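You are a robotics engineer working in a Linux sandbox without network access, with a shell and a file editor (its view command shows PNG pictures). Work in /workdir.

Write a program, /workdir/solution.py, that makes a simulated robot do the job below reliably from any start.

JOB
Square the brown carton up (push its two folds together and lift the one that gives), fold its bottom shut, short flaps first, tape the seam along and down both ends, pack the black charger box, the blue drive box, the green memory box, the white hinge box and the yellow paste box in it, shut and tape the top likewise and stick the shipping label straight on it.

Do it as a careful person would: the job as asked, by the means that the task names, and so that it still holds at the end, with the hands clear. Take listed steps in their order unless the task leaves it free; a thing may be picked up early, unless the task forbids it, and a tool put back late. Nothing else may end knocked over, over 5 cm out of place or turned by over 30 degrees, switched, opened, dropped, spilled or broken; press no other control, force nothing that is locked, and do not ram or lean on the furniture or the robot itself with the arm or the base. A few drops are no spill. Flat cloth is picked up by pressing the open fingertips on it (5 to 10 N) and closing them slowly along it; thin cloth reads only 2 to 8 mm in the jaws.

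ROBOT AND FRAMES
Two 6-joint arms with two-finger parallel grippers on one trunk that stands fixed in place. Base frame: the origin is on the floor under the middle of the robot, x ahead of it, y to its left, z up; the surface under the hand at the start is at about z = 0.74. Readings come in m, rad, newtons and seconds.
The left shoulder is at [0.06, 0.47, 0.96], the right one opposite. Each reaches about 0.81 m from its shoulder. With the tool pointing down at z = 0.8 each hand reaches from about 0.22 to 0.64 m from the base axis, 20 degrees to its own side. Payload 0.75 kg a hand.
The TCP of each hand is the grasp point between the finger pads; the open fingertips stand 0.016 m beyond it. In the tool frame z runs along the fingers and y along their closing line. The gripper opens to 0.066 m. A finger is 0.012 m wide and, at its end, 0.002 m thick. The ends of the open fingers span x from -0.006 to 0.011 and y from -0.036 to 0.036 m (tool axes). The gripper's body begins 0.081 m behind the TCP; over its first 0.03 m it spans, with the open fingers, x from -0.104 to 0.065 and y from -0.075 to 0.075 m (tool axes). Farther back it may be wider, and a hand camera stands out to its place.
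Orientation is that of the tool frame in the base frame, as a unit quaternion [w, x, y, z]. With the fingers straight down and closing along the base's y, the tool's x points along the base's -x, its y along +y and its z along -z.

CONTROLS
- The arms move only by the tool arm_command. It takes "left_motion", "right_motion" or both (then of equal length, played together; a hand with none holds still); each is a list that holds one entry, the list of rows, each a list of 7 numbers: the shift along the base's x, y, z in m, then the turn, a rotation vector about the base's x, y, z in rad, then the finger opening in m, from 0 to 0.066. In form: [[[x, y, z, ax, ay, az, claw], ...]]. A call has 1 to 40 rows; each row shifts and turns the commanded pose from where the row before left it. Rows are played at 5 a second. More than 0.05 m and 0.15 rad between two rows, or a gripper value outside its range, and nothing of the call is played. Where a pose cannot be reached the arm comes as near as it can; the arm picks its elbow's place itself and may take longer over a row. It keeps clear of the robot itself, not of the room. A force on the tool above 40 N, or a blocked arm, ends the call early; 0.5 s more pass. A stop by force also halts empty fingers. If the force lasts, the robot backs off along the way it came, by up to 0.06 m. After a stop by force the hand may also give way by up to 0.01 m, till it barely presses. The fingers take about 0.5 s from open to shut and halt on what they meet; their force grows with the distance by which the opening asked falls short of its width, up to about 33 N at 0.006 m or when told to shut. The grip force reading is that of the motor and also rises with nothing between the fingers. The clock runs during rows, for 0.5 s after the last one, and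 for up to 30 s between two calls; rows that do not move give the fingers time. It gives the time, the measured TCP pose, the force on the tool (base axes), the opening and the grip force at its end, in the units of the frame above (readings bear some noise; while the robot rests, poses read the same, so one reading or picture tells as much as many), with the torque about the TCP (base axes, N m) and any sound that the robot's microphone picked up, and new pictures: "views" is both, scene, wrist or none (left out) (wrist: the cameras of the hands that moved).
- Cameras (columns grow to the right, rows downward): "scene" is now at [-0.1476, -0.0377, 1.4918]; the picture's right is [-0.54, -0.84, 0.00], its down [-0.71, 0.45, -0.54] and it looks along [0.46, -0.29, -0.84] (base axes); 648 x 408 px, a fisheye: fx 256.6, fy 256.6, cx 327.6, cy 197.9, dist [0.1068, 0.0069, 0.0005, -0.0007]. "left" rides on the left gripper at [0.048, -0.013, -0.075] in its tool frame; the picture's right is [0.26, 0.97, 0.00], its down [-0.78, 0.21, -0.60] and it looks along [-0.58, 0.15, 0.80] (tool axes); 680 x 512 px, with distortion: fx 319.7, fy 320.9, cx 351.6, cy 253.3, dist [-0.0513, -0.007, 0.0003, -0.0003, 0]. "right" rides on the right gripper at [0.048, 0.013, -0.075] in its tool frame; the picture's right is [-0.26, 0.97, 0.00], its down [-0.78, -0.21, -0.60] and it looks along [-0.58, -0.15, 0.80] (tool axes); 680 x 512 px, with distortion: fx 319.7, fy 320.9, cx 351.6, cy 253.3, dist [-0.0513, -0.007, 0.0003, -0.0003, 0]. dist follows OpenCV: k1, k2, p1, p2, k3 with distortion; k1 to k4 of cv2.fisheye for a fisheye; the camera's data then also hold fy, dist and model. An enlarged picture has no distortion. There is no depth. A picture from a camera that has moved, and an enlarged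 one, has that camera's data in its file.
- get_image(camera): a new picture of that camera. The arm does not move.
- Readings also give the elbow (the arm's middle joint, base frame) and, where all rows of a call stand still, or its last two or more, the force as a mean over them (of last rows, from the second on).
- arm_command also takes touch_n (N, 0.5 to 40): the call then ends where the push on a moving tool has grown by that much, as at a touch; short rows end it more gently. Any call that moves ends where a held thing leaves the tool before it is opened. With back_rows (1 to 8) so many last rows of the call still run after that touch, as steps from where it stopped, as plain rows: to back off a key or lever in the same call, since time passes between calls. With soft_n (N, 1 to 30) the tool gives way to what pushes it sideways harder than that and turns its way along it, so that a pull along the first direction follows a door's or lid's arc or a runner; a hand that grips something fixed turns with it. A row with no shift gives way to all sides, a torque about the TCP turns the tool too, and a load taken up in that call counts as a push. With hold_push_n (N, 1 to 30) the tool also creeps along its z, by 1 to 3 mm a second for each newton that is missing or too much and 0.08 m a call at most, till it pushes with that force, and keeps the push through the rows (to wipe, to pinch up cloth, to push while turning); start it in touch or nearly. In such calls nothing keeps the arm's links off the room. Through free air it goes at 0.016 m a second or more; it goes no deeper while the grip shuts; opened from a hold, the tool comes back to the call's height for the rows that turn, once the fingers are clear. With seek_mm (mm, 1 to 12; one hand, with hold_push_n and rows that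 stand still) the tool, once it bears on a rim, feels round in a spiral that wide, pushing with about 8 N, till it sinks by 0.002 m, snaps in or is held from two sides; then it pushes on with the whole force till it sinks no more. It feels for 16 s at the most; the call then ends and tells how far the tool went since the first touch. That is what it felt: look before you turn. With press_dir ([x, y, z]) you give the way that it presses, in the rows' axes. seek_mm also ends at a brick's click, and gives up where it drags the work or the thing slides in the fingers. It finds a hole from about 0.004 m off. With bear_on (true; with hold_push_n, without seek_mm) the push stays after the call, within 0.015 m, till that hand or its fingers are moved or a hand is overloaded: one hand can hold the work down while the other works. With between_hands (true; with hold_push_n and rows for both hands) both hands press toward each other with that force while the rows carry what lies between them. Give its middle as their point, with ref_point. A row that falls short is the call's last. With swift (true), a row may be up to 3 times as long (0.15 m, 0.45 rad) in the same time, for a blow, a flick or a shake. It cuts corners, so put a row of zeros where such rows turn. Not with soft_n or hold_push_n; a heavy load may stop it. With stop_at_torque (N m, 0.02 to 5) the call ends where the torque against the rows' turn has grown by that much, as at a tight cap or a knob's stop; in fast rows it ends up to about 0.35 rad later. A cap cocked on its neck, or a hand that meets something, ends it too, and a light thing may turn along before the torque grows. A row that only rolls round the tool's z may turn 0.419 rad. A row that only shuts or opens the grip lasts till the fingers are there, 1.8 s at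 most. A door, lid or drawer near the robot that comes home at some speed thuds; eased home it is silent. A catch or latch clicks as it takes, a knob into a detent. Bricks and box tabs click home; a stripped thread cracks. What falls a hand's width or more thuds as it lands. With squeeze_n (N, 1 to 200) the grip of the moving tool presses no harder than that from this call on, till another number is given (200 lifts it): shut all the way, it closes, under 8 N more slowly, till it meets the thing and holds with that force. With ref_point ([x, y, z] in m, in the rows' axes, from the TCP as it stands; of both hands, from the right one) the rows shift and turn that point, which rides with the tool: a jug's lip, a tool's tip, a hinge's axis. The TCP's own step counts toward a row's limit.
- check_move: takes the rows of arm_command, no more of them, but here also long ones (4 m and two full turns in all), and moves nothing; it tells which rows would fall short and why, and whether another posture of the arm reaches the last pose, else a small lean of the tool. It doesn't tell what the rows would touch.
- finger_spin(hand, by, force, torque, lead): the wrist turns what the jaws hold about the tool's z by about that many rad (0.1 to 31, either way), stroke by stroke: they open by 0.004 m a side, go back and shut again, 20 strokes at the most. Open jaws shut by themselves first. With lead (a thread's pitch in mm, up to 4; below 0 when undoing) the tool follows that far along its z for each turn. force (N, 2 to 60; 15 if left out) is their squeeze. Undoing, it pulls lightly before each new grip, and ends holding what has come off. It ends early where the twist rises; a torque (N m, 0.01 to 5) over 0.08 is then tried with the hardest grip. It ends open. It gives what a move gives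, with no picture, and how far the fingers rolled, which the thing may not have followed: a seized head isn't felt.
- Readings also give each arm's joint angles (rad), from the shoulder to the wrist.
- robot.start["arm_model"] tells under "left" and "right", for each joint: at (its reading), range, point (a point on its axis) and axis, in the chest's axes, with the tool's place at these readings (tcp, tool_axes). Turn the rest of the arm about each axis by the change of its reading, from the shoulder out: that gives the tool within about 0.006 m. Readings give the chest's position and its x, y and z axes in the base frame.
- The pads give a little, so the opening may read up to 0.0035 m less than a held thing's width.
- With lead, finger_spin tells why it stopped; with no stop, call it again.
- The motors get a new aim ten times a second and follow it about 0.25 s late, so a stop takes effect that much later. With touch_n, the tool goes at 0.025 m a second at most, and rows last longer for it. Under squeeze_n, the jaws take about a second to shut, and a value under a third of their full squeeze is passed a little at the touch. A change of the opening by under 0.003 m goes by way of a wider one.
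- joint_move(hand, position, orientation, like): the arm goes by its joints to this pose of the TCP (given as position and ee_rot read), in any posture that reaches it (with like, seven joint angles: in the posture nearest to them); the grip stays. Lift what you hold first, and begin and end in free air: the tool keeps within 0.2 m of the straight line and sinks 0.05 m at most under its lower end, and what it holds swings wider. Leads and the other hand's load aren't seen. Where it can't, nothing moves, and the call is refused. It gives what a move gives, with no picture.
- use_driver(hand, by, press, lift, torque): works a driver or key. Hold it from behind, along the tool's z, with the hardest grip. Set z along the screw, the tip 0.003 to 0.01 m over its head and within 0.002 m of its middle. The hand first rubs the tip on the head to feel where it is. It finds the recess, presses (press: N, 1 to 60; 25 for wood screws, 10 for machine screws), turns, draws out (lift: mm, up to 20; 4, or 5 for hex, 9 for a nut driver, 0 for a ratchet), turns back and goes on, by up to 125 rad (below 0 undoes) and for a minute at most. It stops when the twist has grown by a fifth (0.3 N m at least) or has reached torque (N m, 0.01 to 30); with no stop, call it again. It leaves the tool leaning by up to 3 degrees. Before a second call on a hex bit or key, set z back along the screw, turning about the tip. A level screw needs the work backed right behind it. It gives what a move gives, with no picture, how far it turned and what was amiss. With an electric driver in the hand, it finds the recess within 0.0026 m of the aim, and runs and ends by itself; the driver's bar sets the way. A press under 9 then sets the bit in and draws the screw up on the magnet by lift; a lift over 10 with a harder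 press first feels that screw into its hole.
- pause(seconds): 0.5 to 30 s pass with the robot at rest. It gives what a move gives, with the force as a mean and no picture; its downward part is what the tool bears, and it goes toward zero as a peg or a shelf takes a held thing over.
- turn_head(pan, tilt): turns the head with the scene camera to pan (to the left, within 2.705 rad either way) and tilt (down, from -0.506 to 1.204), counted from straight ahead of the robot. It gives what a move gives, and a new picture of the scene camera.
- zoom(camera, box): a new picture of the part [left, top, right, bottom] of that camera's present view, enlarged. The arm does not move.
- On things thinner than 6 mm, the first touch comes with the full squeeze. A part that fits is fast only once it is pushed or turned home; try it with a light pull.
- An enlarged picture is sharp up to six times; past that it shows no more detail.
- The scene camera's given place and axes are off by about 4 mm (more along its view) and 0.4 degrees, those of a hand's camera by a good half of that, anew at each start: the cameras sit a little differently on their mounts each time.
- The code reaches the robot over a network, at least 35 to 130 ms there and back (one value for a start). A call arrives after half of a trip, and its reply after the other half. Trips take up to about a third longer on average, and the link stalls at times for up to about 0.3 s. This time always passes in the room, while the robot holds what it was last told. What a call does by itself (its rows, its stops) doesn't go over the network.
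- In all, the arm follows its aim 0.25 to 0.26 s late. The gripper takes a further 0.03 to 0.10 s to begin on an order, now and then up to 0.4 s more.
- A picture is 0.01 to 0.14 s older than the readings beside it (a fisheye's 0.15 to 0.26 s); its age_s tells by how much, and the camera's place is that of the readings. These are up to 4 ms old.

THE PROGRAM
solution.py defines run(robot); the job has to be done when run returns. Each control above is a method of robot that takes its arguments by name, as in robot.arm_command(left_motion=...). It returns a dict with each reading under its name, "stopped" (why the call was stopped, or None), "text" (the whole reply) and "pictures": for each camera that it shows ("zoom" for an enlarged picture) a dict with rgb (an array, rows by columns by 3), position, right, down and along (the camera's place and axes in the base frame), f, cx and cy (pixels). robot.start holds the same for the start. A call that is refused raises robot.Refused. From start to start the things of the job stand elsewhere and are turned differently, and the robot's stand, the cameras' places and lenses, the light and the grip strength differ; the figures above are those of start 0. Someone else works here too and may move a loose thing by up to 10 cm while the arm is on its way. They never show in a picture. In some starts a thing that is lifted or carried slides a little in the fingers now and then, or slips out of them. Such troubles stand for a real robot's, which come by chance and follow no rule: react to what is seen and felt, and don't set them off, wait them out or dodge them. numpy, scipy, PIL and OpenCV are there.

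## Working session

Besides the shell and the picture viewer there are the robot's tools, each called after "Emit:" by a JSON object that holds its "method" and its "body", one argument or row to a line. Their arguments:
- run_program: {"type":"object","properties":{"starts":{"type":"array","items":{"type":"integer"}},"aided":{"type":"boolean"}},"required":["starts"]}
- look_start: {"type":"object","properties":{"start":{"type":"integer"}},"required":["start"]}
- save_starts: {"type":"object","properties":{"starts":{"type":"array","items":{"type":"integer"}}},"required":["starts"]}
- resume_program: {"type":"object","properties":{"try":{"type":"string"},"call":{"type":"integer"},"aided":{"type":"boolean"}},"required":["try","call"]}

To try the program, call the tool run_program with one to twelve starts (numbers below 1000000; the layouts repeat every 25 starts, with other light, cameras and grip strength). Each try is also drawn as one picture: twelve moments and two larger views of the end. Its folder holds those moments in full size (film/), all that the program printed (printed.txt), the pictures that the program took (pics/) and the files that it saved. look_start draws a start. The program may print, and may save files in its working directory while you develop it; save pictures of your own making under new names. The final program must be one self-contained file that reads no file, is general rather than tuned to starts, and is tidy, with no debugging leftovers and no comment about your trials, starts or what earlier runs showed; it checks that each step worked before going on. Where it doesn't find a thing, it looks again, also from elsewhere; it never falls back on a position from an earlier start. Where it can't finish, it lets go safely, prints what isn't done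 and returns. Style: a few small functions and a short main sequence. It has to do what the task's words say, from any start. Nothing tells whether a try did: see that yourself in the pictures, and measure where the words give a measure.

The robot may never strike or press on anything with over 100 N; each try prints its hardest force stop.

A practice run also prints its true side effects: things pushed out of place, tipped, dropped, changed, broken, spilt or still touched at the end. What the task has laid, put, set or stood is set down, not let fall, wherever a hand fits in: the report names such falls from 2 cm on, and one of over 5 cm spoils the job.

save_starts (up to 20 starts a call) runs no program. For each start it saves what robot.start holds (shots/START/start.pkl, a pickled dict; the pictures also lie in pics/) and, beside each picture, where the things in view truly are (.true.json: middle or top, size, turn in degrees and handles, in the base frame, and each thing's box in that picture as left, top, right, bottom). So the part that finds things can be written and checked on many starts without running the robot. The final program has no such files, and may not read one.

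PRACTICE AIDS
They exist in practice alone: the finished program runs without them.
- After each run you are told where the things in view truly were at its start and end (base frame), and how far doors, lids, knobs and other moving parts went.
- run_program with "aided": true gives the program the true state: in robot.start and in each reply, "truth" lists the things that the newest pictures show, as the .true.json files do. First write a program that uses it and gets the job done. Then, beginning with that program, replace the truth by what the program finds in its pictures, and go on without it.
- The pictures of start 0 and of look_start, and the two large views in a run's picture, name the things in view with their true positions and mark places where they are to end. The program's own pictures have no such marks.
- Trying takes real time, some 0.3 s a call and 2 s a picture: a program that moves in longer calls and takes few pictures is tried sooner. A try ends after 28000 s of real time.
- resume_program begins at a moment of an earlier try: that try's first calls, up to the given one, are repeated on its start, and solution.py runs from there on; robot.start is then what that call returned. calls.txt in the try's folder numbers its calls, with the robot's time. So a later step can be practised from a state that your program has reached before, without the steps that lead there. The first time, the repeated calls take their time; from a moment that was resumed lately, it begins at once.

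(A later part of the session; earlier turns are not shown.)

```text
truly, at the start (base frame, m): brown carton middle [0.443, -0.055, 0.742], turned -94.0 degrees; black charger box middle [0.33, 0.221, 0.758], turned 158.0 degrees; brown carton inside top [0.399, -0.052, 0.833], turned -94.0 degrees; blue drive box middle [0.436, 0.255, 0.751], turned -96.0 degrees; green memory box middle [0.723, 0.247, 0.749], turned 143.0 degrees; white hinge box middle [0.666, -0.078, 0.754], turned 17.0 degrees; yellow paste box middle [0.637, -0.257, 0.751], turned 105.0 degrees; shipping label middle [0.545, 0.227, 0.815], turned -82.0 degrees; brown carton back bottom flap middle [0.336, -0.228, 0.752], turned to 0.0 degrees (shut 90.0, open 0.0); brown carton back wall middle [0.432, -0.234, 0.752], turned to 178.0 degrees (shut 90.0, open 0.0); brown carton front bottom flap middle [0.347, -0.049, 0.742], turned to 0.0 degrees (shut 90.0, open 0.0); brown carton back top flap middle [0.528, -0.24, 0.752], turned to 0.0 degrees (shut 90.0, open 0.0); brown carton left bottom flap middle [0.353, -0.019, 0.749], turned to 0.0 degrees (shut 90.0, open 0.0); brown carton left wall middle [0.445, -0.025, 0.749], turned to 2.0 degrees (shut 90.0, open 0.0); brown carton front top flap middle [0.54, -0.061, 0.742], turned to 0.0 degrees (shut 90.0, open 0.0); brown carton left top flap middle [0.538, -0.03, 0.749], turned to 0.0 degrees (shut 90.0, open 0.0)
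truly, at the end (base frame, m): brown carton middle [0.474, -0.147, 0.792], turned -60.0 degrees; shipping label middle [0.361, -0.205, 0.845], turned -150.0 degrees; lithium cell middle [0.396, 0.477, 0.755], turned -90.0 degrees; lithium cell middle [0.434, 0.477, 0.755], turned -90.0 degrees; brown carton right top flap middle [0.432, -0.26, 0.839], turned to 90.0 degrees (shut 90.0, open 0.0); lithium cell middle [0.396, 0.393, 0.755], turned 90.0 degrees; lithium cell middle [0.472, 0.477, 0.755], turned 90.0 degrees; red tape gun middle [0.477, -0.453, 0.769], turned 21.0 degrees; lithium cell middle [0.434, 0.393, 0.755], turned -90.0 degrees; brown carton back top flap middle [0.355, -0.217, 0.843], turned to 90.0 degrees (shut 90.0, open 0.0); brown carton right wall middle [0.454, -0.299, 0.792], turned to 89.4 degrees (shut 90.0, open 0.0); lithium cell middle [0.472, 0.393, 0.755], turned -90.0 degrees; lithium cell middle [0.51, 0.477, 0.755], turned 90.0 degrees; cell cradle middle [0.47, 0.435, 0.744], turned -90.0 degrees; lithium cell middle [0.51, 0.393, 0.755], turned -90.0 degrees; lithium cell middle [0.548, 0.477, 0.755], turned -90.0 degrees
truly, parts that move: brown carton back bottom flap turns from 90 (shut) to 0 (open) degrees: 0 at the start, 0 to 90.4 on the way, 90 at the end; brown carton back wall turns from 90 (shut) to 0 (open) degrees: 178 at the start, 45 to 178 on the way, 90.6 at the end; brown carton front bottom flap turns from 90 (shut) to 0 (open) degrees: 0 at the start, 0 to 90.3 on the way, 90 at the end; brown carton back top flap turns from 90 (shut) to 0 (open) degrees: 0 at the start, 0 to 90.3 on the way, 90 at the end; brown carton left bottom flap turns from 90 (shut) to 0 (open) degrees: 0 at the start, 0 to 148.6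 on the way, 89.7 at the end; brown carton left wall turns from 90 (shut) to 0 (open) degrees: 2 at the start, 2 to 94.5 on the way, 89.4 at the end; brown carton front top flap turns from 90 (shut) to 0 (open) degrees: 0 at the start, -1 to 90.3 on the way, 90.2 at the end; brown carton left top flap turns from 90 (shut) to 0 (open) degrees: 0 at the start, 0 to 142.5 on the way, 90 at the end
Trying again, as a move was cut short (stopped in row 7 (right hand): the held thing left the tool; the commanded pose is now the measured one).
The carton is packed, taped and labelled.

start 33308: the program ran to its end; ended at 1415 s after 648 calls; force stops 0; side effects: none; picture: runs/080_start33308/film.png
truly, at the start (base frame, m): brown carton middle [0.346, -0.259, 0.742], turned -79.0 degrees; black charger box middle [0.232, 0.025, 0.758], turned -116.0 degrees; brown carton inside top [0.302, -0.267, 0.833], turned -79.0 degrees; blue drive box middle [0.333, 0.052, 0.751], turned 82.0 degrees; green memory box middle [0.582, -0.011, 0.749], turned 49.0 degrees; white hinge box middle [0.555, -0.21, 0.754], turned 70.0 degrees; yellow paste box middle [0.582, -0.419, 0.751], turned -159.0 degrees; shipping label middle [0.432, -0.015, 0.815], turned -84.0 degrees; label feeder middle [0.454, -0.013, 0.777], turned -84.0 degrees; brown carton back wall middle [0.379, -0.435, 0.752], turned to 178.0 degrees (shut 90.0, open 0.0); brown carton back top flap middle [0.474, -0.418, 0.752], turned to 0.0 degrees (shut 90.0, open 0.0); lithium cell middle [0.334, 0.193, 0.755], turned -90.0 degrees; lithium cell middle [0.372, 0.193, 0.755], turned -90.0 degrees; lithium cell middle [0.296, 0.193, 0.755], turned 90.0 degrees; lithium cell middle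 [0.41, 0.193, 0.755], turned -90.0 degrees; brown carton back bottom flap middle [0.284, -0.453, 0.752], turned to 0.0 degrees (shut 90.0, open 0.0)
truly, at the end (base frame, m): brown carton middle [0.483, -0.198, 0.792], turned -57.0 degrees; shipping label middle [0.377, -0.261, 0.845], turned -147.0 degrees; brown carton right top flap middle [0.447, -0.313, 0.839], turned to 89.9 degrees (shut 90.0, open 0.0); brown carton back top flap middle [0.368, -0.274, 0.843], turned to 89.9 degrees (shut 90.0, open 0.0); brown carton right wall middle [0.472, -0.351, 0.792], turned to 89.3 degrees (shut 90.0, open 0.0); grey pack shell middle [0.268, 0.49, 0.746], turned -90.0 degrees; brown carton back wall middle [0.329, -0.299, 0.792], turned to 90.7 degrees (shut 90.0, open 0.0); red tape gun middle [0.432, -0.619, 0.769], turned -4.0 degrees; brown carton front top flap middle [0.445, -0.223, 0.843], turned to 90.2 degrees (shut 90.0, open 0.0); brown carton left top flap middle [0.366, -0.184, 0.839], turned to 89.9 degrees (shut 90.0, open 0.0); lithium cell middle [0.334, 0.277, 0.755], turned -90.0 degrees; lithium cell middle [0.372, 0.277, 0.755], turned 90.0 degrees; lithium cell middle [0.296, 0.277, 0.755], turned -90.0 degrees; lithium cell middle [0.41, 0.277, 0.755], turned 90.0 degrees; lithium cell middle [0.448, 0.277, 0.755], turned -90.0 degrees; leaflet middle [0.674, 0.39, 0.873], turned -90.0 degrees
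truly, parts that move: brown carton back wall turns from 90 (shut) to 0 (open) degrees: 178 at the start, 45 to 178 on the way, 90.7 at the end; brown carton back top flap turns from 90 (shut) to 0 (open) degrees: 0 at the start, 0 to 90.3 on the way, 89.9 at the end; brown carton back bottom flap turns from 90 (shut) to 0 (open) degrees: 0 at the start, 0 to 90.3 on the way, 90 at the end; brown carton front top flap turns from 90 (shut) to 0 (open) degrees: 0 at the start, -0.1 to 90.3 on the way, 90.2 at the end; brown carton left wall turns from 90 (shut) to 0 (open) degrees: 2 at the start, 2 to 135 on the way, 89.3 at the end; brown carton left top flap turns from 90 (shut) to 0 (open) degrees: 0 at the start, 0 to 142.4 on the way, 89.9 at the end; brown carton left bottom flap turns from 90 (shut) to 0 (open) degrees: 0 at the start, 0 to 148.7 on the way, 89.7 at the end; brown carton front bottom flap turns from 90 (shut) to 0 (open) degrees: 0 at the start, 0 to 90.3 on the way, 90 at the end
Trying again, as a move was cut short (stopped in row 10 (right hand): the held thing left the tool; the commanded pose is now the measured one).
The carton is packed, taped and labelled.

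start 41012: the program ran to its end; ended at 1152 s after 519 calls; force stops 0; side effects: none; picture: runs/080_start41012/film.png
truly, at the start (base frame, m): black charger box middle [0.332, 0.166, 0.758], turned -125.0 degrees; brown carton inside top [0.371, -0.047, 0.833], turned -91.0 degrees; blue drive box middle [0.374, 0.293, 0.751], turned 168.0 degrees; green memory box middle [0.626, -0.061, 0.749], turned -2.0 degrees; white hinge box middle [0.578, 0.128, 0.754], turned 140.0 degrees; yellow paste box middle [0.629, -0.214, 0.751], turned 76.0 degrees; shipping label middle [0.587, 0.262, 0.815], turned -87.0 degrees; brown carton back wall middle [0.411, -0.228, 0.752], turned to 178.0 degrees (shut 90.0, open 0.0); brown carton left wall middle [0.416, -0.018, 0.749], turned to 2.0 degrees (shut 90.0, open 0.0); brown carton front bottom flap middle [0.319, -0.046, 0.742], turned to 0.0 degrees (shut 90.0, open 0.0); brown carton back bottom flap middle [0.315, -0.226, 0.752], turned to 0.0 degrees (shut 90.0, open 0.0); brown carton left bottom flap middle [0.324, -0.016, 0.749], turned to 0.0 degrees (shut 90.0, open 0.0); brown carton front top flap middle [0.512, -0.051, 0.742], turned to 0.0 degrees (shut 90.0, open 0.0); brown carton left top flap middle [0.508, -0.021, 0.749], turned to 0.0 degrees (shut 90.0, open 0.0); brown carton back top flap middle [0.507, -0.231, 0.752], turned to 0.0 degrees (shut 90.0, open 0.0); grey pack shell middle [0.368, 0.69, 0.746], turned -90.0 degrees
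truly, at the end (base frame, m): brown carton middle [0.475, -0.148, 0.792], turned -59.0 degrees; shipping label middle [0.365, -0.21, 0.845], turned -150.0 degrees; lithium cell middle [0.396, 0.477, 0.755], turned -90.0 degrees; brown carton right top flap middle [0.434, -0.261, 0.839], turned to 90.0 degrees (shut 90.0, open 0.0); lithium cell middle [0.434, 0.477, 0.755], turned -90.0 degrees; lithium cell middle [0.396, 0.393, 0.755], turned 90.0 degrees; brown carton back top flap middle [0.357, -0.22, 0.843], turned to 90.1 degrees (shut 90.0, open 0.0); lithium cell middle [0.472, 0.477, 0.755], turned 90.0 degrees; red tape gun middle [0.487, -0.43, 0.769], turned -10.0 degrees; lithium cell middle [0.434, 0.393, 0.755], turned -90.0 degrees; brown carton right wall middle [0.458, -0.3, 0.792], turned to 89.4 degrees (shut 90.0, open 0.0); lithium cell middle [0.472, 0.393, 0.755], turned -90.0 degrees; lithium cell middle [0.51, 0.477, 0.755], turned 90.0 degrees; cell cradle middle [0.47, 0.435, 0.744], turned -90.0 degrees; brown carton back wall middle [0.317, -0.243, 0.792], turned to 90.6 degrees (shut 90.0, open 0.0); lithium cell middle [0.51, 0.393, 0.755], turned -90.0 degrees
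truly, parts that move: brown carton back wall turns from 90 (shut) to 0 (open) degrees: 178 at the start, 45 to 178 on the way, 90.6 at the end; brown carton left wall turns from 90 (shut) to 0 (open) degrees: 2 at the start, 2 to 135 on the way, 89.4 at the end; brown carton front bottom flap turns from 90 (shut) to 0 (open) degrees: 0 at the start, 0 to 90.3 on the way, 90 at the end; brown carton back bottom flap turns from 90 (shut) to 0 (open) degrees: 0 at the start, 0 to 90.3 on the way, 90 at the end; brown carton left bottom flap turns from 90 (shut) to 0 (open) degrees: 0 at the start, 0 to 151.6 on the way, 89.7 at the end; brown carton front top flap turns from 90 (shut) to 0 (open) degrees: 0 at the start, -1.7 to 90.3 on the way, 90.2 at the end; brown carton left top flap turns from 90 (shut) to 0 (open) degrees: 0 at the start, 0 to 142.4 on the way, 90 at the end; brown carton back top flap turns from 90 (shut) to 0 (open) degrees: 0 at the start, -0.1 to 90.3 on the way, 90.1 at the end
The carton is packed, taped and labelled.

start 58113: the program ran to its end; ended at 1100 s after 504 calls; force stops 0; side effects: none; picture: runs/080_start58113/film.png
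truly, at the start (base frame, m): brown carton middle [0.367, -0.1, 0.742], turned -86.0 degrees; black charger box middle [0.324, 0.099, 0.758], turned -174.0 degrees; brown carton inside top [0.323, -0.103, 0.833], turned -86.0 degrees; blue drive box middle [0.353, 0.224, 0.751], turned 161.0 degrees; green memory box middle [0.582, -0.012, 0.749], turned -44.0 degrees; white hinge box middle [0.589, -0.164, 0.754], turned -108.0 degrees; yellow paste box middle [0.598, -0.297, 0.751], turned -15.0 degrees; shipping label middle [0.485, 0.196, 0.815], turned -100.0 degrees; label feeder middle [0.508, 0.192, 0.777], turned -100.0 degrees; brown carton left wall middle [0.365, -0.07, 0.749], turned to 2.0 degrees (shut 90.0, open 0.0); brown carton left bottom flap middle [0.273, -0.076, 0.749], turned to 0.0 degrees (shut 90.0, open 0.0); brown carton left top flap middle [0.457, -0.064, 0.749], turned to 0.0 degrees (shut 90.0, open 0.0); brown carton front bottom flap middle [0.271, -0.107, 0.742], turned to 0.0 degrees (shut 90.0, open 0.0); lithium cell middle [0.346, 0.343, 0.755], turned 90.0 degrees; lithium cell middle [0.384, 0.343, 0.755], turned -90.0 degrees; brown carton front top flap middle [0.463, -0.094, 0.742], turned to 0.0 degrees (shut 90.0, open 0.0)
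truly, at the end (base frame, m): brown carton middle [0.492, -0.175, 0.792], turned -61.0 degrees; shipping label middle [0.382, -0.232, 0.845], turned -150.0 degrees; brown carton right top flap middle [0.449, -0.288, 0.839], turned to 90.0 degrees (shut 90.0, open 0.0); red tape gun middle [0.44, -0.494, 0.769], turned 12.0 degrees; lithium cell middle [0.346, 0.427, 0.755], turned -90.0 degrees; lithium cell middle [0.384, 0.427, 0.755], turned -90.0 degrees; brown carton back top flap middle [0.372, -0.245, 0.843], turned to 90.1 degrees (shut 90.0, open 0.0); lithium cell middle [0.422, 0.427, 0.755], turned 90.0 degrees; brown carton right wall middle [0.472, -0.327, 0.792], turned to 89.4 degrees (shut 90.0, open 0.0); lithium cell middle [0.46, 0.427, 0.755], turned 90.0 degrees; lithium cell middle [0.346, 0.343, 0.755], turned 90.0 degrees; lithium cell middle [0.384, 0.343, 0.755], turned -90.0 degrees; brown carton back wall middle [0.333, -0.267, 0.792], turned to 90.6 degrees (shut 90.0, open 0.0); cell cradle middle [0.42, 0.385, 0.744], turned -90.0 degrees; grey pack shell middle [0.318, 0.64, 0.746], turned -90.0 degrees; lithium cell middle [0.498, 0.427, 0.755], turned -90.0 degrees
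truly, parts that move: brown carton left wall turns from 90 (shut) to 0 (open) degrees: 2 at the start, 2 to 135 on the way, 89.4 at the end; brown carton left bottom flap turns from 90 (shut) to 0 (open) degrees: 0 at the start, 0 to 147.8 on the way, 89.7 at the end; brown carton left top flap turns from 90 (shut) to 0 (open) degrees: 0 at the start, 0 to 142.5 on the way, 90 at the end; brown carton front bottom flap turns from 90 (shut) to 0 (open) degrees: 0 at the start, 0 to 90.3 on the way, 90 at the end; brown carton front top flap turns from 90 (shut) to 0 (open) degrees: 0 at the start, -2.8 to 90.3 on the way, 90.2 at the end; brown carton back wall turns from 90 (shut) to 0 (open) degrees: 178 at the start, 45 to 178 on the way, 90.6 at the end; brown carton back bottom flap turns from 90 (shut) to 0 (open) degrees: 0 at the start, 0 to 90.4 on the way, 90 at the end; brown carton back top flap turns from 90 (shut) to 0 (open) degrees: 0 at the start, -1.4 to 90.3 on the way, 90.1 at the end
The carton is packed, taped and labelled.

start 64414: the program ran to its end; ended at 468 s after 221 calls; force stops 0; side effects: sp gun on the floor; picture: runs/080_start64414/film.png
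truly, at the start (base frame, m): brown carton middle [0.34, -0.037, 0.742], turned -83.0 degrees; black charger box middle [0.239, 0.226, 0.758], turned -118.0 degrees; brown carton inside top [0.295, -0.043, 0.833], turned -83.0 degrees; blue drive box middle [0.342, 0.178, 0.751], turned 110.0 degrees; green memory box middle [0.642, 0.194, 0.749], turned -142.0 degrees; white hinge box middle [0.581, 0.049, 0.754], turned -47.0 degrees; yellow paste box middle [0.583, -0.236, 0.751], turned 111.0 degrees; shipping label middle [0.447, 0.189, 0.815], turned -99.0 degrees; brown carton back wall middle [0.363, -0.215, 0.752], turned to 178.0 degrees (shut 90.0, open 0.0); brown carton back bottom flap middle [0.267, -0.228, 0.752], turned to 0.0 degrees (shut 90.0, open 0.0); brown carton left wall middle [0.336, -0.007, 0.749], turned to 2.0 degrees (shut 90.0, open 0.0); brown carton front bottom flap middle [0.244, -0.049, 0.742], turned to 0.0 degrees (shut 90.0, open 0.0); brown carton back top flap middle [0.458, -0.203, 0.752], turned to 0.0 degrees (shut 90.0, open 0.0); brown carton left bottom flap middle [0.244, -0.019, 0.749], turned to 0.0 degrees (shut 90.0, open 0.0); label feeder middle [0.469, 0.186, 0.777], turned -99.0 degrees; brown carton front top flap middle [0.435, -0.024, 0.742], turned to 0.0 degrees (shut 90.0, open 0.0)
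truly, at the end (base frame, m): brown carton middle [0.327, -0.237, 0.881], turned -56.0 degrees; black charger box middle [0.239, 0.226, 0.758], turned -118.0 degrees; brown carton inside top [0.403, -0.186, 0.926], turned -56.0 degrees; blue drive box middle [0.366, 0.239, 0.751], turned 110.0 degrees; green memory box middle [0.642, 0.194, 0.749], turned -142.0 degrees; white hinge box middle [0.581, 0.049, 0.754], turned -47.0 degrees; yellow paste box middle [0.583, -0.236, 0.751], turned 111.0 degrees; shipping label middle [0.447, 0.189, 0.815], turned -99.0 degrees; brown carton front bottom flap middle [0.358, -0.217, 0.959], turned to 53.5 degrees (shut 90.0, open 0.0); brown carton right bottom flap middle [0.449, -0.252, 0.926], turned to 92.4 degrees (shut 90.0, open 0.0); brown carton right wall middle [0.473, -0.29, 0.881], turned to 87.9 degrees (shut 90.0, open 0.0); lithium cell middle [0.334, 0.477, 0.755], turned -90.0 degrees; lithium cell middle [0.372, 0.477, 0.755], turned 90.0 degrees; lithium cell middle [0.296, 0.477, 0.755], turned -90.0 degrees; lithium cell middle [0.41, 0.477, 0.755], turned 90.0 degrees; lithium cell middle [0.334, 0.393, 0.755], turned -90.0 degrees
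truly, parts that move: brown carton back wall turns from 90 (shut) to 0 (open) degrees: 178 at the start, 45 to 178 on the way, 92.1 at the end; brown carton back bottom flap turns from 90 (shut) to 0 (open) degrees: 0 at the start, 0 to 90.3 on the way, 53.5 at the end; brown carton left wall turns from 90 (shut) to 0 (open) degrees: 2 at the start, 2 to 135 on the way, 87.9 at the end; brown carton front bottom flap turns from 90 (shut) to 0 (open) degrees: 0 at the start, 0 to 90.3 on the way, 53.5 at the end; brown carton back top flap turns from 90 (shut) to 0 (open) degrees: 0 at the start, 0 to 1 on the way, 0.4 at the end; brown carton left bottom flap turns from 90 (shut) to 0 (open) degrees: 0 at the start, 0 to 148.1 on the way, 90.4 at the end; brown carton front top flap turns from 90 (shut) to 0 (open) degrees: 0 at the start, -1.9 to 0.8 on the way, 0.8 at the end; brown carton left top flap turns from 90 (shut) to 0 (open) degrees: 0 at the start, 0 to 0 on the way, -0 at the end
Trying again, as the tape gun is not to be seen.
Trying again, as the tape gun is not to be seen.
Trying again, as the tape gun is not to be seen.
Trying again, as the tape gun is not to be seen.
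Trying again, as the tape gun is not to be seen.
Trying again, as the tape gun is not to be seen.
Stopped, as the tape gun is not to be seen. Not done: tape the bottom, lay it down, stand it up, pack the blue drive box, push the blue drive box to its end, pack the green memory box, push the green memory box to its end, pack the black charger box, pack the white hinge box, pack the yellow paste box, slide it out, fold the top short flaps, fold the top long flaps, tape the top, stick the label on, rub the label on.

start 77720: the program ran to its end; ended at 1149 s after 570 calls; force stops 0; side effects: none; picture: runs/080_start77720/film.png
truly, at the start (base frame, m): brown carton middle [0.409, -0.093, 0.742], turned -102.0 degrees; black charger box middle [0.307, 0.173, 0.758], turned -86.0 degrees; brown carton inside top [0.365, -0.084, 0.833], turned -102.0 degrees; blue drive box middle [0.397, 0.118, 0.751], turned 86.0 degrees; green memory box middle [0.629, 0.062, 0.749], turned -84.0 degrees; white hinge box middle [0.634, -0.083, 0.754], turned 74.0 degrees; yellow paste box middle [0.644, -0.229, 0.751], turned -116.0 degrees; shipping label middle [0.519, 0.216, 0.815], turned -105.0 degrees; brown carton front bottom flap middle [0.314, -0.073, 0.742], turned to 0.0 degrees (shut 90.0, open 0.0); brown carton left bottom flap middle [0.324, -0.045, 0.749], turned to 0.0 degrees (shut 90.0, open 0.0); brown carton back bottom flap middle [0.278, -0.25, 0.752], turned to 0.0 degrees (shut 90.0, open 0.0); brown carton left wall middle [0.415, -0.063, 0.749], turned to 2.0 degrees (shut 90.0, open 0.0); brown carton back wall middle [0.373, -0.269, 0.752], turned to 178.0 degrees (shut 90.0, open 0.0); brown carton left top flap middle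 [0.505, -0.082, 0.749], turned to 0.0 degrees (shut 90.0, open 0.0); brown carton front top flap middle [0.503, -0.112, 0.742], turned to 0.0 degrees (shut 90.0, open 0.0); brown carton back top flap middle [0.467, -0.288, 0.752], turned to 0.0 degrees (shut 90.0, open 0.0)
truly, at the end (base frame, m): brown carton middle [0.475, -0.178, 0.792], turned -61.0 degrees; shipping label middle [0.361, -0.238, 0.845], turned -151.0 degrees; brown carton right top flap middle [0.432, -0.29, 0.839], turned to 90.0 degrees (shut 90.0, open 0.0); lithium cell middle [0.346, 0.427, 0.755], turned -90.0 degrees; lithium cell middle [0.384, 0.427, 0.755], turned -90.0 degrees; brown carton back top flap middle [0.355, -0.246, 0.843], turned to 89.9 degrees (shut 90.0, open 0.0); lithium cell middle [0.422, 0.427, 0.755], turned 90.0 degrees; brown carton right wall middle [0.454, -0.33, 0.792], turned to 89.4 degrees (shut 90.0, open 0.0); lithium cell middle [0.46, 0.427, 0.755], turned 90.0 degrees; lithium cell middle [0.346, 0.343, 0.755], turned 90.0 degrees; lithium cell middle [0.384, 0.343, 0.755], turned -90.0 degrees; red tape gun middle [0.504, -0.477, 0.769], turned 19.0 degrees; cell cradle middle [0.42, 0.385, 0.744], turned -90.0 degrees; grey pack shell middle [0.318, 0.64, 0.746], turned -90.0 degrees; lithium cell middle [0.498, 0.427, 0.755], turned -90.0 degrees; brown carton back wall middle [0.315, -0.268, 0.792], turned to 90.6 degrees (shut 90.0, open 0.0)
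truly, parts that move: brown carton front bottom flap turns from 90 (shut) to 0 (open) degrees: 0 at the start, 0 to 90.3 on the way, 90 at the end; brown carton left bottom flap turns from 90 (shut) to 0 (open) degrees: 0 at the start, 0 to 150.6 on the way, 89.7 at the end; brown carton back bottom flap turns from 90 (shut) to 0 (open) degrees: 0 at the start, 0 to 90.3 on the way, 90 at the end; brown carton left wall turns from 90 (shut) to 0 (open) degrees: 2 at the start, 2 to 91.5 on the way, 89.4 at the end; brown carton back wall turns from 90 (shut) to 0 (open) degrees: 178 at the start, 45 to 178 on the way, 90.6 at the end; brown carton left top flap turns from 90 (shut) to 0 (open) degrees: 0 at the start, 0 to 142.5 on the way, 90 at the end; brown carton front top flap turns from 90 (shut) to 0 (open) degrees: 0 at the start, -2 to 90.3 on the way, 90.2 at the end; brown carton back top flap turns from 90 (shut) to 0 (open) degrees: 0 at the start, 0 to 90.3 on the way, 89.9 at the end
The carton is packed, taped and labelled.

start 81121: the program ran to its end; ended at 1157 s after 543 calls; force stops 0; side effects: none; picture: runs/080_start81121/film.png
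truly, at the start (base frame, m): black charger box middle [0.328, 0.114, 0.758], turned -166.0 degrees; brown carton inside top [0.341, -0.1, 0.833], turned -95.0 degrees; blue drive box middle [0.444, 0.215, 0.751], turned -66.0 degrees; green memory box middle [0.616, -0.044, 0.749], turned -105.0 degrees; white hinge box middle [0.585, -0.193, 0.754], turned -18.0 degrees; yellow paste box middle [0.617, -0.319, 0.751], turned 35.0 degrees; shipping label middle [0.568, 0.152, 0.815], turned -81.0 degrees; brown carton left bottom flap middle [0.297, -0.066, 0.749], turned to 0.0 degrees (shut 90.0, open 0.0); brown carton front bottom flap middle [0.29, -0.095, 0.742], turned to 0.0 degrees (shut 90.0, open 0.0); brown carton left wall middle [0.389, -0.074, 0.749], turned to 2.0 degrees (shut 90.0, open 0.0); brown carton back bottom flap middle [0.273, -0.274, 0.752], turned to 0.0 degrees (shut 90.0, open 0.0); brown carton back wall middle [0.369, -0.283, 0.752], turned to 178.0 degrees (shut 90.0, open 0.0); brown carton back top flap middle [0.465, -0.292, 0.752], turned to 0.0 degrees (shut 90.0, open 0.0); brown carton left top flap middle [0.481, -0.083, 0.749], turned to 0.0 degrees (shut 90.0, open 0.0); brown carton front top flap middle [0.482, -0.113, 0.742], turned to 0.0 degrees (shut 90.0, open 0.0); lithium cell middle [0.346, 0.343, 0.755], turned 90.0 degrees
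truly, at the end (base frame, m): brown carton middle [0.472, -0.173, 0.792], turned -60.0 degrees; shipping label middle [0.36, -0.233, 0.845], turned -149.0 degrees; brown carton right top flap middle [0.431, -0.286, 0.839], turned to 90.0 degrees (shut 90.0, open 0.0); lithium cell middle [0.346, 0.427, 0.755], turned -90.0 degrees; lithium cell middle [0.384, 0.427, 0.755], turned -90.0 degrees; brown carton back top flap middle [0.354, -0.243, 0.843], turned to 90.1 degrees (shut 90.0, open 0.0); lithium cell middle [0.422, 0.427, 0.755], turned 90.0 degrees; brown carton right wall middle [0.454, -0.325, 0.792], turned to 89.3 degrees (shut 90.0, open 0.0); lithium cell middle [0.46, 0.427, 0.755], turned 90.0 degrees; red tape gun middle [0.504, -0.505, 0.769], turned 13.0 degrees; lithium cell middle [0.346, 0.343, 0.755], turned 90.0 degrees; lithium cell middle [0.384, 0.343, 0.755], turned -90.0 degrees; grey pack shell middle [0.318, 0.64, 0.746], turned -90.0 degrees; cell cradle middle [0.42, 0.385, 0.744], turned -90.0 degrees; brown carton back wall middle [0.314, -0.266, 0.792], turned to 90.7 degrees (shut 90.0, open 0.0); lithium cell middle [0.498, 0.427, 0.755], turned -90.0 degrees
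truly, parts that move: brown carton left bottom flap turns from 90 (shut) to 0 (open) degrees: 0 at the start, 0 to 148.2 on the way, 89.7 at the end; brown carton front bottom flap turns from 90 (shut) to 0 (open) degrees: 0 at the start, 0 to 90.4 on the way, 90 at the end; brown carton left wall turns from 90 (shut) to 0 (open) degrees: 2 at the start, 2 to 90.2 on the way, 89.3 at the end; brown carton back bottom flap turns from 90 (shut) to 0 (open) degrees: 0 at the start, 0 to 90.4 on the way, 90 at the end; brown carton back wall turns from 90 (shut) to 0 (open) degrees: 178 at the start, 45 to 178 on the way, 90.7 at the end; brown carton back top flap turns from 90 (shut) to 0 (open) degrees: 0 at the start, -0.2 to 90.3 on the way, 90.1 at the end; brown carton left top flap turns from 90 (shut) to 0 (open) degrees: 0 at the start, 0 to 142.5 on the way, 90 at the end; brown carton front top flap turns from 90 (shut) to 0 (open) degrees: 0 at the start, -2.1 to 90.3 on the way, 90.2 at the end
The carton is packed, taped and labelled.

start 93322: the program ran to its end; ended at 1314 s after 568 calls; force stops 0; side effects: none; picture: runs/080_start93322/film.png
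truly, at the start (base frame, m): brown carton middle [0.47, -0.032, 0.742], turned -98.0 degrees; black charger box middle [0.332, 0.162, 0.758], turned -84.0 degrees; brown carton inside top [0.426, -0.026, 0.833], turned -98.0 degrees; blue drive box middle [0.448, 0.228, 0.751], turned 79.0 degrees; green memory box middle [0.675, -0.128, 0.749], turned -160.0 degrees; white hinge box middle [0.717, 0.21, 0.754], turned -158.0 degrees; yellow paste box middle [0.645, -0.309, 0.751], turned -57.0 degrees; shipping label middle [0.564, 0.205, 0.815], turned -92.0 degrees; brown carton back bottom flap middle [0.348, -0.196, 0.752], turned to 0.0 degrees (shut 90.0, open 0.0); brown carton back wall middle [0.443, -0.21, 0.752], turned to 178.0 degrees (shut 90.0, open 0.0); brown carton front bottom flap middle [0.374, -0.018, 0.742], turned to 0.0 degrees (shut 90.0, open 0.0); brown carton left bottom flap middle [0.383, 0.011, 0.749], turned to 0.0 degrees (shut 90.0, open 0.0); lithium cell middle [0.395, 0.393, 0.755], turned 90.0 degrees; label feeder middle [0.587, 0.204, 0.777], turned -92.0 degrees; lithium cell middle [0.433, 0.393, 0.755], turned -90.0 degrees; lithium cell middle [0.471, 0.393, 0.755], turned -90.0 degrees
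truly, at the end (base frame, m): brown carton middle [0.485, -0.172, 0.792], turned -62.0 degrees; shipping label middle [0.373, -0.226, 0.845], turned -150.0 degrees; brown carton right top flap middle [0.441, -0.284, 0.839], turned to 90.0 degrees (shut 90.0, open 0.0); lithium cell middle [0.395, 0.477, 0.755], turned -90.0 degrees; brown carton back top flap middle [0.365, -0.24, 0.843], turned to 90.1 degrees (shut 90.0, open 0.0); lithium cell middle [0.433, 0.477, 0.755], turned -90.0 degrees; lithium cell middle [0.395, 0.393, 0.755], turned 90.0 degrees; brown carton right wall middle [0.463, -0.324, 0.792], turned to 89.3 degrees (shut 90.0, open 0.0); lithium cell middle [0.471, 0.477, 0.755], turned 90.0 degrees; lithium cell middle [0.433, 0.393, 0.755], turned -90.0 degrees; lithium cell middle [0.471, 0.393, 0.755], turned -90.0 degrees; brown carton back wall middle [0.325, -0.261, 0.792], turned to 90.7 degrees (shut 90.0, open 0.0); lithium cell middle [0.509, 0.477, 0.755], turned 90.0 degrees; cell cradle middle [0.47, 0.435, 0.744], turned -90.0 degrees; red tape gun middle [0.539, -0.478, 0.769], turned 17.0 degrees; lithium cell middle [0.509, 0.393, 0.755], turned -90.0 degrees
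truly, parts that move: brown carton back bottom flap turns from 90 (shut) to 0 (open) degrees: 0 at the start, 0 to 90.4 on the way, 90 at the end; brown carton back wall turns from 90 (shut) to 0 (open) degrees: 178 at the start, 45 to 178 on the way, 90.7 at the end; brown carton front bottom flap turns from 90 (shut) to 0 (open) degrees: 0 at the start, 0 to 90.3 on the way, 90 at the end; brown carton left bottom flap turns from 90 (shut) to 0 (open) degrees: 0 at the start, 0 to 147.7 on the way, 89.7 at the end; brown carton left wall turns from 90 (shut) to 0 (open) degrees: 2 at the start, 2 to 90.1 on the way, 89.3 at the end; brown carton right bottom flap turns from 90 (shut) to 0 (open) degrees: -0 at the start, -0 to 153.8 on the way, 89.7 at the end; brown carton right wall turns from 90 (shut) to 0 (open) degrees: 2 at the start, 2 to 135 on the way, 89.3 at the end; brown carton back top flap turns from 90 (shut) to 0 (open) degrees: 0 at the start, -0.1 to 90.3 on the way, 90.1 at the end
The carton is packed, taped and labelled.

start 104524: the program ran to its end; ended at 1287 s after 586 calls; force stops 0; side effects: none; picture: runs/080_start104524/film.png
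truly, at the start (base frame, m): black charger box middle [0.219, 0.078, 0.758], turned -90.0 degrees; brown carton inside top [0.353, -0.135, 0.833], turned -118.0 degrees; blue drive box middle [0.332, 0.068, 0.751], turned 93.0 degrees; green memory box middle [0.586, -0.044, 0.749], turned 9.0 degrees; white hinge box middle [0.573, -0.243, 0.754], turned 159.0 degrees; yellow paste box middle [0.59, -0.431, 0.751], turned 84.0 degrees; shipping label middle [0.425, 0.066, 0.815], turned -95.0 degrees; label feeder middle [0.448, 0.064, 0.777], turned -95.0 degrees; lithium cell middle [0.333, 0.193, 0.755], turned -90.0 degrees; lithium cell middle [0.371, 0.193, 0.755], turned -90.0 degrees; brown carton left bottom flap middle [0.325, -0.087, 0.749], turned to 0.0 degrees (shut 90.0, open 0.0); lithium cell middle [0.295, 0.193, 0.755], turned 90.0 degrees; lithium cell middle [0.409, 0.193, 0.755], turned -90.0 degrees; brown carton front bottom flap middle [0.307, -0.111, 0.742], turned to 0.0 degrees (shut 90.0, open 0.0); brown carton back wall middle [0.309, -0.315, 0.752], turned to 178.0 degrees (shut 90.0, open 0.0); brown carton left wall middle [0.407, -0.129, 0.749], turned to 2.0 degrees (shut 90.0, open 0.0)
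truly, at the end (base frame, m): brown carton middle [0.49, -0.167, 0.792], turned -59.0 degrees; shipping label middle [0.382, -0.228, 0.845], turned -148.0 degrees; brown carton right top flap middle [0.451, -0.281, 0.839], turned to 90.0 degrees (shut 90.0, open 0.0); red tape gun middle [0.394, -0.623, 0.769], turned 7.0 degrees; brown carton back top flap middle [0.373, -0.24, 0.843], turned to 90.0 degrees (shut 90.0, open 0.0); grey pack shell middle [0.268, 0.49, 0.746], turned -90.0 degrees; brown carton right wall middle [0.475, -0.32, 0.792], turned to 89.3 degrees (shut 90.0, open 0.0); brown carton back wall middle [0.334, -0.264, 0.792], turned to 90.7 degrees (shut 90.0, open 0.0); lithium cell middle [0.333, 0.277, 0.755], turned -90.0 degrees; lithium cell middle [0.371, 0.277, 0.755], turned 90.0 degrees; lithium cell middle [0.295, 0.277, 0.755], turned -90.0 degrees; brown carton front top flap middle [0.451, -0.191, 0.843], turned to 90.2 degrees (shut 90.0, open 0.0); lithium cell middle [0.409, 0.277, 0.755], turned 90.0 degrees; lithium cell middle [0.447, 0.277, 0.755], turned -90.0 degrees; brown carton left top flap middle [0.373, -0.15, 0.839], turned to 90.0 degrees (shut 90.0, open 0.0)
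truly, parts that move: brown carton left bottom flap turns from 90 (shut) to 0 (open) degrees: 0 at the start, 0 to 148.1 on the way, 89.7 at the end; brown carton front bottom flap turns from 90 (shut) to 0 (open) degrees: 0 at the start, 0 to 90.3 on the way, 90 at the end; brown carton back wall turns from 90 (shut) to 0 (open) degrees: 178 at the start, 45 to 178 on the way, 90.7 at the end; brown carton left wall turns from 90 (shut) to 0 (open) degrees: 2 at the start, 2 to 135 on the way, 89.3 at the end; brown carton back bottom flap turns from 90 (shut) to 0 (open) degrees: 0 at the start, 0 to 90.3 on the way, 90 at the end; brown carton left top flap turns from 90 (shut) to 0 (open) degrees: 0 at the start, 0 to 142.4 on the way, 90 at the end; brown carton front top flap turns from 90 (shut) to 0 (open) degrees: 0 at the start, -2.4 to 90.3 on the way, 90.2 at the end; brown carton back top flap turns from 90 (shut) to 0 (open) degrees: 0 at the start, 0 to 90.3 on the way, 90 at the end
Trying again, as the arms have no room to work.
The carton is packed, taped and labelled.
```

```bash
cd /workdir; ls runs/080_start64414/pics | grep png | tail -75 | tr '\n' ' '; echo; awk '$1>=105 && $1<=185 {printf "%s:%s:%s ",$1,$2,$4}' runs/080_start64414/calls.txt; sed -n '1,175p' src/70_tape.py
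```

```text
031_right.png 034_scene.png 035_zoom.png 036_zoom.png 037_zoom.png 038_zoom.png 039_zoom.png 040_zoom.png 042_zoom.png 043_zoom.png 044_zoom.png 045_zoom.png 046_zoom.png 047_zoom.png 048_zoom.png 049_zoom.png 051_zoom.png 055_zoom.png 075_zoom.png 076_zoom.png 085_left.png 086_right.png 087_zoom.png 103_zoom.png 104_zoom.png 107_left.png 108_right.png 109_zoom.png 119_zoom.png 120_zoom.png 121_zoom.png 127_right.png 128_zoom.png 139_zoom.png 140_zoom.png 141_zoom.png 142_zoom.png 144_zoom.png 150_zoom.png 154_left.png 155_zoom.png 156_zoom.png 160_left.png 161_zoom.png 179_zoom.png 181_right.png 184_right.png 188_right.png 190_zoom.png 192_right.png 195_right.png 199_right.png 201_zoom.png 203_right.png 206_right.png 210_right.png 212_zoom.png 214_right.png 217_right.png 221_right.png 223_zoom.png 224_zoom.png 226_right.png 229_right.png 233_right.png 235_zoom.png 236_zoom.png 238_right.png 241_right.png 245_right.png 247_zoom.png 248_zoom.png 250_right.png 253_right.png 256_right.png 
105:229.2:arm_command 106:232.9:arm_command 107:241.4:pause 108:244.2:arm_command 109:245.9:arm_command 110:247.2:joint_move 111:251.6:arm_command 112:254.6:arm_command 113:254.7:zoom 114:255.3:zoom 115:255.6:zoom 116:256.9:zoom 117:265.4:arm_command 118:265.5:zoom 119:268.3:arm_command 120:271.3:arm_command 121:274.8:arm_command 122:276.1:arm_command 123:276.2:zoom 124:284.2:arm_command 125:289.4:arm_command 126:289.5:get_image 127:289.6:zoom 128:290.6:zoom 129:294.6:arm_command 130:296.4:arm_command 131:297.6:arm_command 132:297.7:get_image 133:297.8:zoom 134:299.0:arm_command 135:300.2:arm_command 136:301.2:arm_command 137:302.4:arm_command 138:303.2:joint_move 139:304.1:joint_move 140:304.9:joint_move 141:305.7:joint_move 142:307.1:arm_command 143:308.7:arm_command 144:310.9:arm_command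 145:315.9:arm_command 146:317.3:arm_command 147:318.7:arm_command 148:321.3:arm_command 149:321.4:zoom 150:324.4:arm_command 151:324.5:get_image 152:326.9:arm_command 153:331.2:arm_command 154:331.3:get_image 155:334.7:arm_command 156:338.2:arm_command 157:338.3:get_image 158:340.7:arm_command 159:342.4:zoom 160:345.2:arm_command 161:345.3:get_image 162:347.7:arm_command 163:351.8:arm_command 164:351.9:get_image 165:355.3:arm_command 166:358.9:arm_command 167:359.0:get_image 168:361.5:arm_command 169:363.1:zoom 170:366.0:arm_command 171:366.1:get_image 172:368.5:arm_command 173:372.7:arm_command 174:372.8:get_image 175:376.2:arm_command 176:379.8:arm_command 177:379.9:get_image 178:382.4:arm_command 179:383.9:zoom 180:386.7:arm_command 181:386.8:get_image 182:389.2:arm_command 183:393.3:arm_command 184:393.4:get_image 185:396.9:arm_command 

# ---------------------------------------------------------------- taping

# The tool's pose on the lying gun's handle, and how far the gun then droops till its handle rests on the gripper.
GUN_GRASP = fingertips([-0.062, -0.015, 0.002], aim(-Z, -Y))
DROOP = 42 * DEG
GUN_HOLD = pose([-0.0625, -0.014, 0.007], turn([5.3 * DEG, -DROOP, -1 * DEG]) @ GUN_GRASP[:3, :3])
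# How far the gun twists between the pads per N m that pries them.
PRYING = 5 * DEG
WALL, TOP, LIFT_OFF = BODY[1] + ROLLER_RADIUS, CARD + ROLLER_RADIUS, 0.007
# A stroke of the roller in the lid's frame: its push, its way through the air, and the stops that it rolls through.
# A place is y, z and the gun's lean in degrees. The stops lie so close that the tape spans a stretch where it does not take.
Stroke = collections.namedtuple("Stroke", "push way stops")
UP_THE_END = Stroke(5.5 * Y, [(-0.19, -0.02, 30), (-0.16, -0.036, 38)], [(-WALL, -0.04, 38), (-WALL, -0.006, 38)])
ONTO_THE_TOP = Stroke(-9 * Z, [(-WALL - 0.003, 0.016, 36), (-0.133, 0.032, 30), (-0.106, 0.03, 12)], [(-0.106, TOP, 8), (-0.07, TOP, 4)])
ALONG = Stroke(-9 * Z, [], [(y, TOP, -8 - 130 * y) for y in np.linspace(-0.047, 0.116, 6)])
# The flatter the gun lies, the less it pries the fingers apart.
DOWN_THE_END = [Stroke(-5.5 * Y, [(0.118, TOP + 0.005, -26), (0.13, TOP + 0.005, -44), (0.145, 0.012, -56), (0.146, 0.004, lean)],
                       [(WALL, -0.013, lean), (WALL, -0.049, lean)]) for lean in (-76, -70, -65, -60)]
CUT = [(0.144, -0.05, -57), (0.148, -0.058, -46), (0.17, -0.054, -28), (0.185, 0.06, -28)]


def gun_pose(lid, y, z, lean):
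    """The gun's frame with its roller over the seam, a little beyond its line as the gun slips only toward the robot."""
    return lid @ pose([0.003, y, z], turn(lean * DEG * X) @ np.c_[-Z, -Y, -X]) @ pose(-ROLLER)


def take_hold(arm, hold):
    """Note that the hand has the gun, with the tool at this pose in the gun's frame."""
    arm.hold = hold
    arm.carry(place(inverse(hold), GUN_OUTLINE), hold[2, :3], GUN_WEIGHT, place(inverse(hold), ROLL), place(inverse(hold), ROLLER))


def plan_gun_grasp(rig):
    grasp = rig.world["tape gun"].frame @ GUN_GRASP
    run = lambda twist: [shifted(grasp, up * Z) @ level(0, 0, 0, twist * DEG) for up in (0.1, 0, 0.22)]
    return rig.plan(rig.right, run, 0.045, touch=("tape gun", "table"), twist=(0, 4, -4, 8, -8))


def take_gun(rig):
    """It is lifted with a light grip, so that it droops. It belongs where it is taken from, unless it came there by slipping out."""
    locate(rig, "tape gun")
    arm, gun, plans = rig.right, rig.world["tape gun"], approach(rig, "tape gun", [plan_gun_grasp(rig)])
    rig.play(plans, np.s_[1:2], speed=0.1, rest=2, gently=True)
    rig.grip(arm, 0, squeeze=22)
    if abs(arm.width - HANDLE_WIDTH) > 0.006:
        raise Failed("the tape gun's handle is not between the fingers")
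    take_hold(arm, GUN_HOLD)
    if gun.returned and not gun.at_home:
        gun.home = gun.frame
    rig.gun, gun.returned = rig.world.pop("tape gun"), False
    rig.play(plans, np.s_[2:], speed=0.1, rest=3)
    rig.grip(arm, 0)


def plan_gun_return(rig, home):
    """The gun's head is set on the table, which turns it level between the fingers."""
    arm, foot = rig.right, ROLLER * [1, 0, 0] + 0.01 * X
    grips = np.linspace(GUN_HOLD[:3, 3], GUN_GRASP[:3, 3] + 0.002 * Z, 7) + (arm.hold - GUN_HOLD)[:3, 3] * [1, 1, 0]

    def run(twist, aside):
        lowered = [home @ level(0, aside, 0, twist * DEG) @ pose(foot + turn(droop * Y) @ (grip - foot), GUN_GRASP[:3, :3])
                   for droop, grip in zip(np.linspace(DROOP, 0, 7), grips)]
        return [shifted(lowered[0], 0.06 * Z)] + lowered

    arm.carried, outline = arm.carried[:0], arm.carried
    with rig.supposing({"tape gun": None}):
        plan = rig.plan(arm, run, 0.022, touch=("table",), twist=(0, 5, -5, 10, -10, 15, -15), aside=(0, -0.012))
    arm.carried = outline
    return plan


def put_gun_back(rig):
    """Lay the gun where it belongs, and see that it lies there."""
    arm, gun = rig.right, rig.gun
    if not len(arm.carried):
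        take_gun(rig)
    if arm.holds:
        plan = plan_gun_return(rig, gun.home)
        rig.enter(plan)
        with contextlib.suppress(Failed):
            rig.play([plan], np.s_[1:], speed=0.06, rest=2)
    lose(rig, arm, "tape gun", gun, arm.hold if arm.pose[2, 3] > TABLE + 0.05 else GUN_GRASP)
    rig.grip(arm, 0.045)
    rig.move({arm: [shifted(arm.goal, 0.12 * Z)]})
    park(rig, *rig.arms)
    locate(rig, "tape gun")
    gun.returned = gun.at_home
    if not gun.returned:
        raise Failed("the tape gun does not lie where it belongs")


def plan_over(rig, arm, carton, run, opening, **options):
    """A plan for work on the shut carton with the gun off the table."""
    with rig.supposing({"carton": carton.but(flaps=CARD), "tape gun": None}):
        return rig.plan(arm, run, opening, touch=("carton",), **options)


def plan_roller(rig, carton, way, push=0 * Z, offset=0 * Z, **options):
    def aim_for(stop):
        gun, force = gun_pose(carton.lid @ pose(offset), *stop), carton.lid[:3, :3] @ push
        tool = gun @ rig.right.hold
        roller, roll = place(gun, [ROLLER, ROLL]) - tool[:3, 3]
        prying = (np.cross(roller, force) + np.cross(roll, GUN_WEIGHT * Z)) @ tool[:3, 2]
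        return Aim(tool @ level(0, 0, 0, PRYING * prying), None, force)

    return plan_over(rig, rig.right, carton, lambda: map(aim_for, way), 0.022, beside=parked(rig.left), **options)


def places_of(*strokes):
    return [each for stroke in strokes for each in stroke.way + stroke.stops]


def plan_hold_shut(rig, carton, beside):
    """The left hand's open fingers come down on both long flaps."""
    lid = carton.lid

    def run(tilt, along):
        at = lambda up, force: Aim(lid @ fingertips([0, along, up], slanted(tilt, -Y, X)), None, -force * Z)
        return [at(0.085, 0), at(0.05, 0), at(0.03, 6), at(0.005, 23), at(0.005, 0), at(0.06, 0)]

    return plan_over(rig, rig.left, carton, run, OPEN, beside=beside, tilt=(45, 38, 52), along=(0.06, 0.08))


def plan_hold_down(rig, carton, beside):
    """The left hand's shut fingers bear on the far flap, beside the gun's way; the nearer its middle, the less the carton turns."""
    lid = carton.lid

    def run(tilt, swing, across, along, roll):
        toward = heading((swing - 90) * DEG)
        axes = slanted(tilt, toward, np.cross(Z, toward)) @ turn(roll * DEG * Z)
        at = lambda up, force: Aim(lid @ fingertips([across, along, up], axes), None, -force * Z)
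        return [at(0.05, 0), at(0.006, 0), at(0.005, 26), at(0.005, 0), at(0.05, 0)]

    plans = []
    for across, along in ((0.06, (0.06, 0.07)), (0.06, (0.08,)), (0.065, (0.07, 0.08)), (0.07, (0.07, 0.08)), (0.075, (0.07, 0.1))):
        plans.append(plan_over(rig, rig.left, carton, run, 0.0, beside=beside, tilt=(45, 35, 55), swing=(-30, -15, -45, -60, 0),
                               roll=(0, 90, -90), across=(across,), along=along))
        if sound(plans[-1:], 0.2):
            break
    return max(plans, key=lambda plan: plan.score)


def plan_taping(rig, carton):
    first, second = places_of(UP_THE_END, ONTO_THE_TOP), places_of(ALONG, DOWN_THE_END[-1]) + CUT
    yield plan_roller(rig, carton, first + second)
    yield plan_hold_shut(rig, carton, plan_roller(rig, carton, first))
    yield plan_hold_down(rig, carton, plan_roller(rig, carton, second))


def plan_gun_work(rig, carton):
    """All that the arms do to take the gun, tape the carton and lay the gun back."""
    with rig.supposing({"carton": carton}):
        grasp = plan_gun_grasp(rig)
    yield grasp
    take_hold(rig.right, GUN_HOLD)
    plans = list(plan_taping(rig, carton))
    with rig.supposing({"carton": carton.but(flaps=CARD)}):
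        plans.append(plan_gun_return(rig, rig.world["tape gun"].frame))
    rig.right.carry()
    yield from plans


def plan_closing(rig, carton):
    """All that the arms do to shut and tape the upper flaps."""
    return itertools.chain(plan_long_flaps(rig, carton), plan_short_flaps(rig, carton), plan_gun_work(rig, carton))


def roll(rig, carton, way, push=0 * Z, offset=0 * Z):
    """Take the roller along a way while the left hand braces the carton against it; tell whether tape was heard to run."""
    plan = plan_roller(rig, carton, way, push, offset, onward=True)
    if plan.score < -0.1:
        raise Failed("the tape gun cannot follow the seam")
    brace = Aim(push=rig.left.push * Z - 0.7 * push[1] * carton.lid[:3, 1])
```

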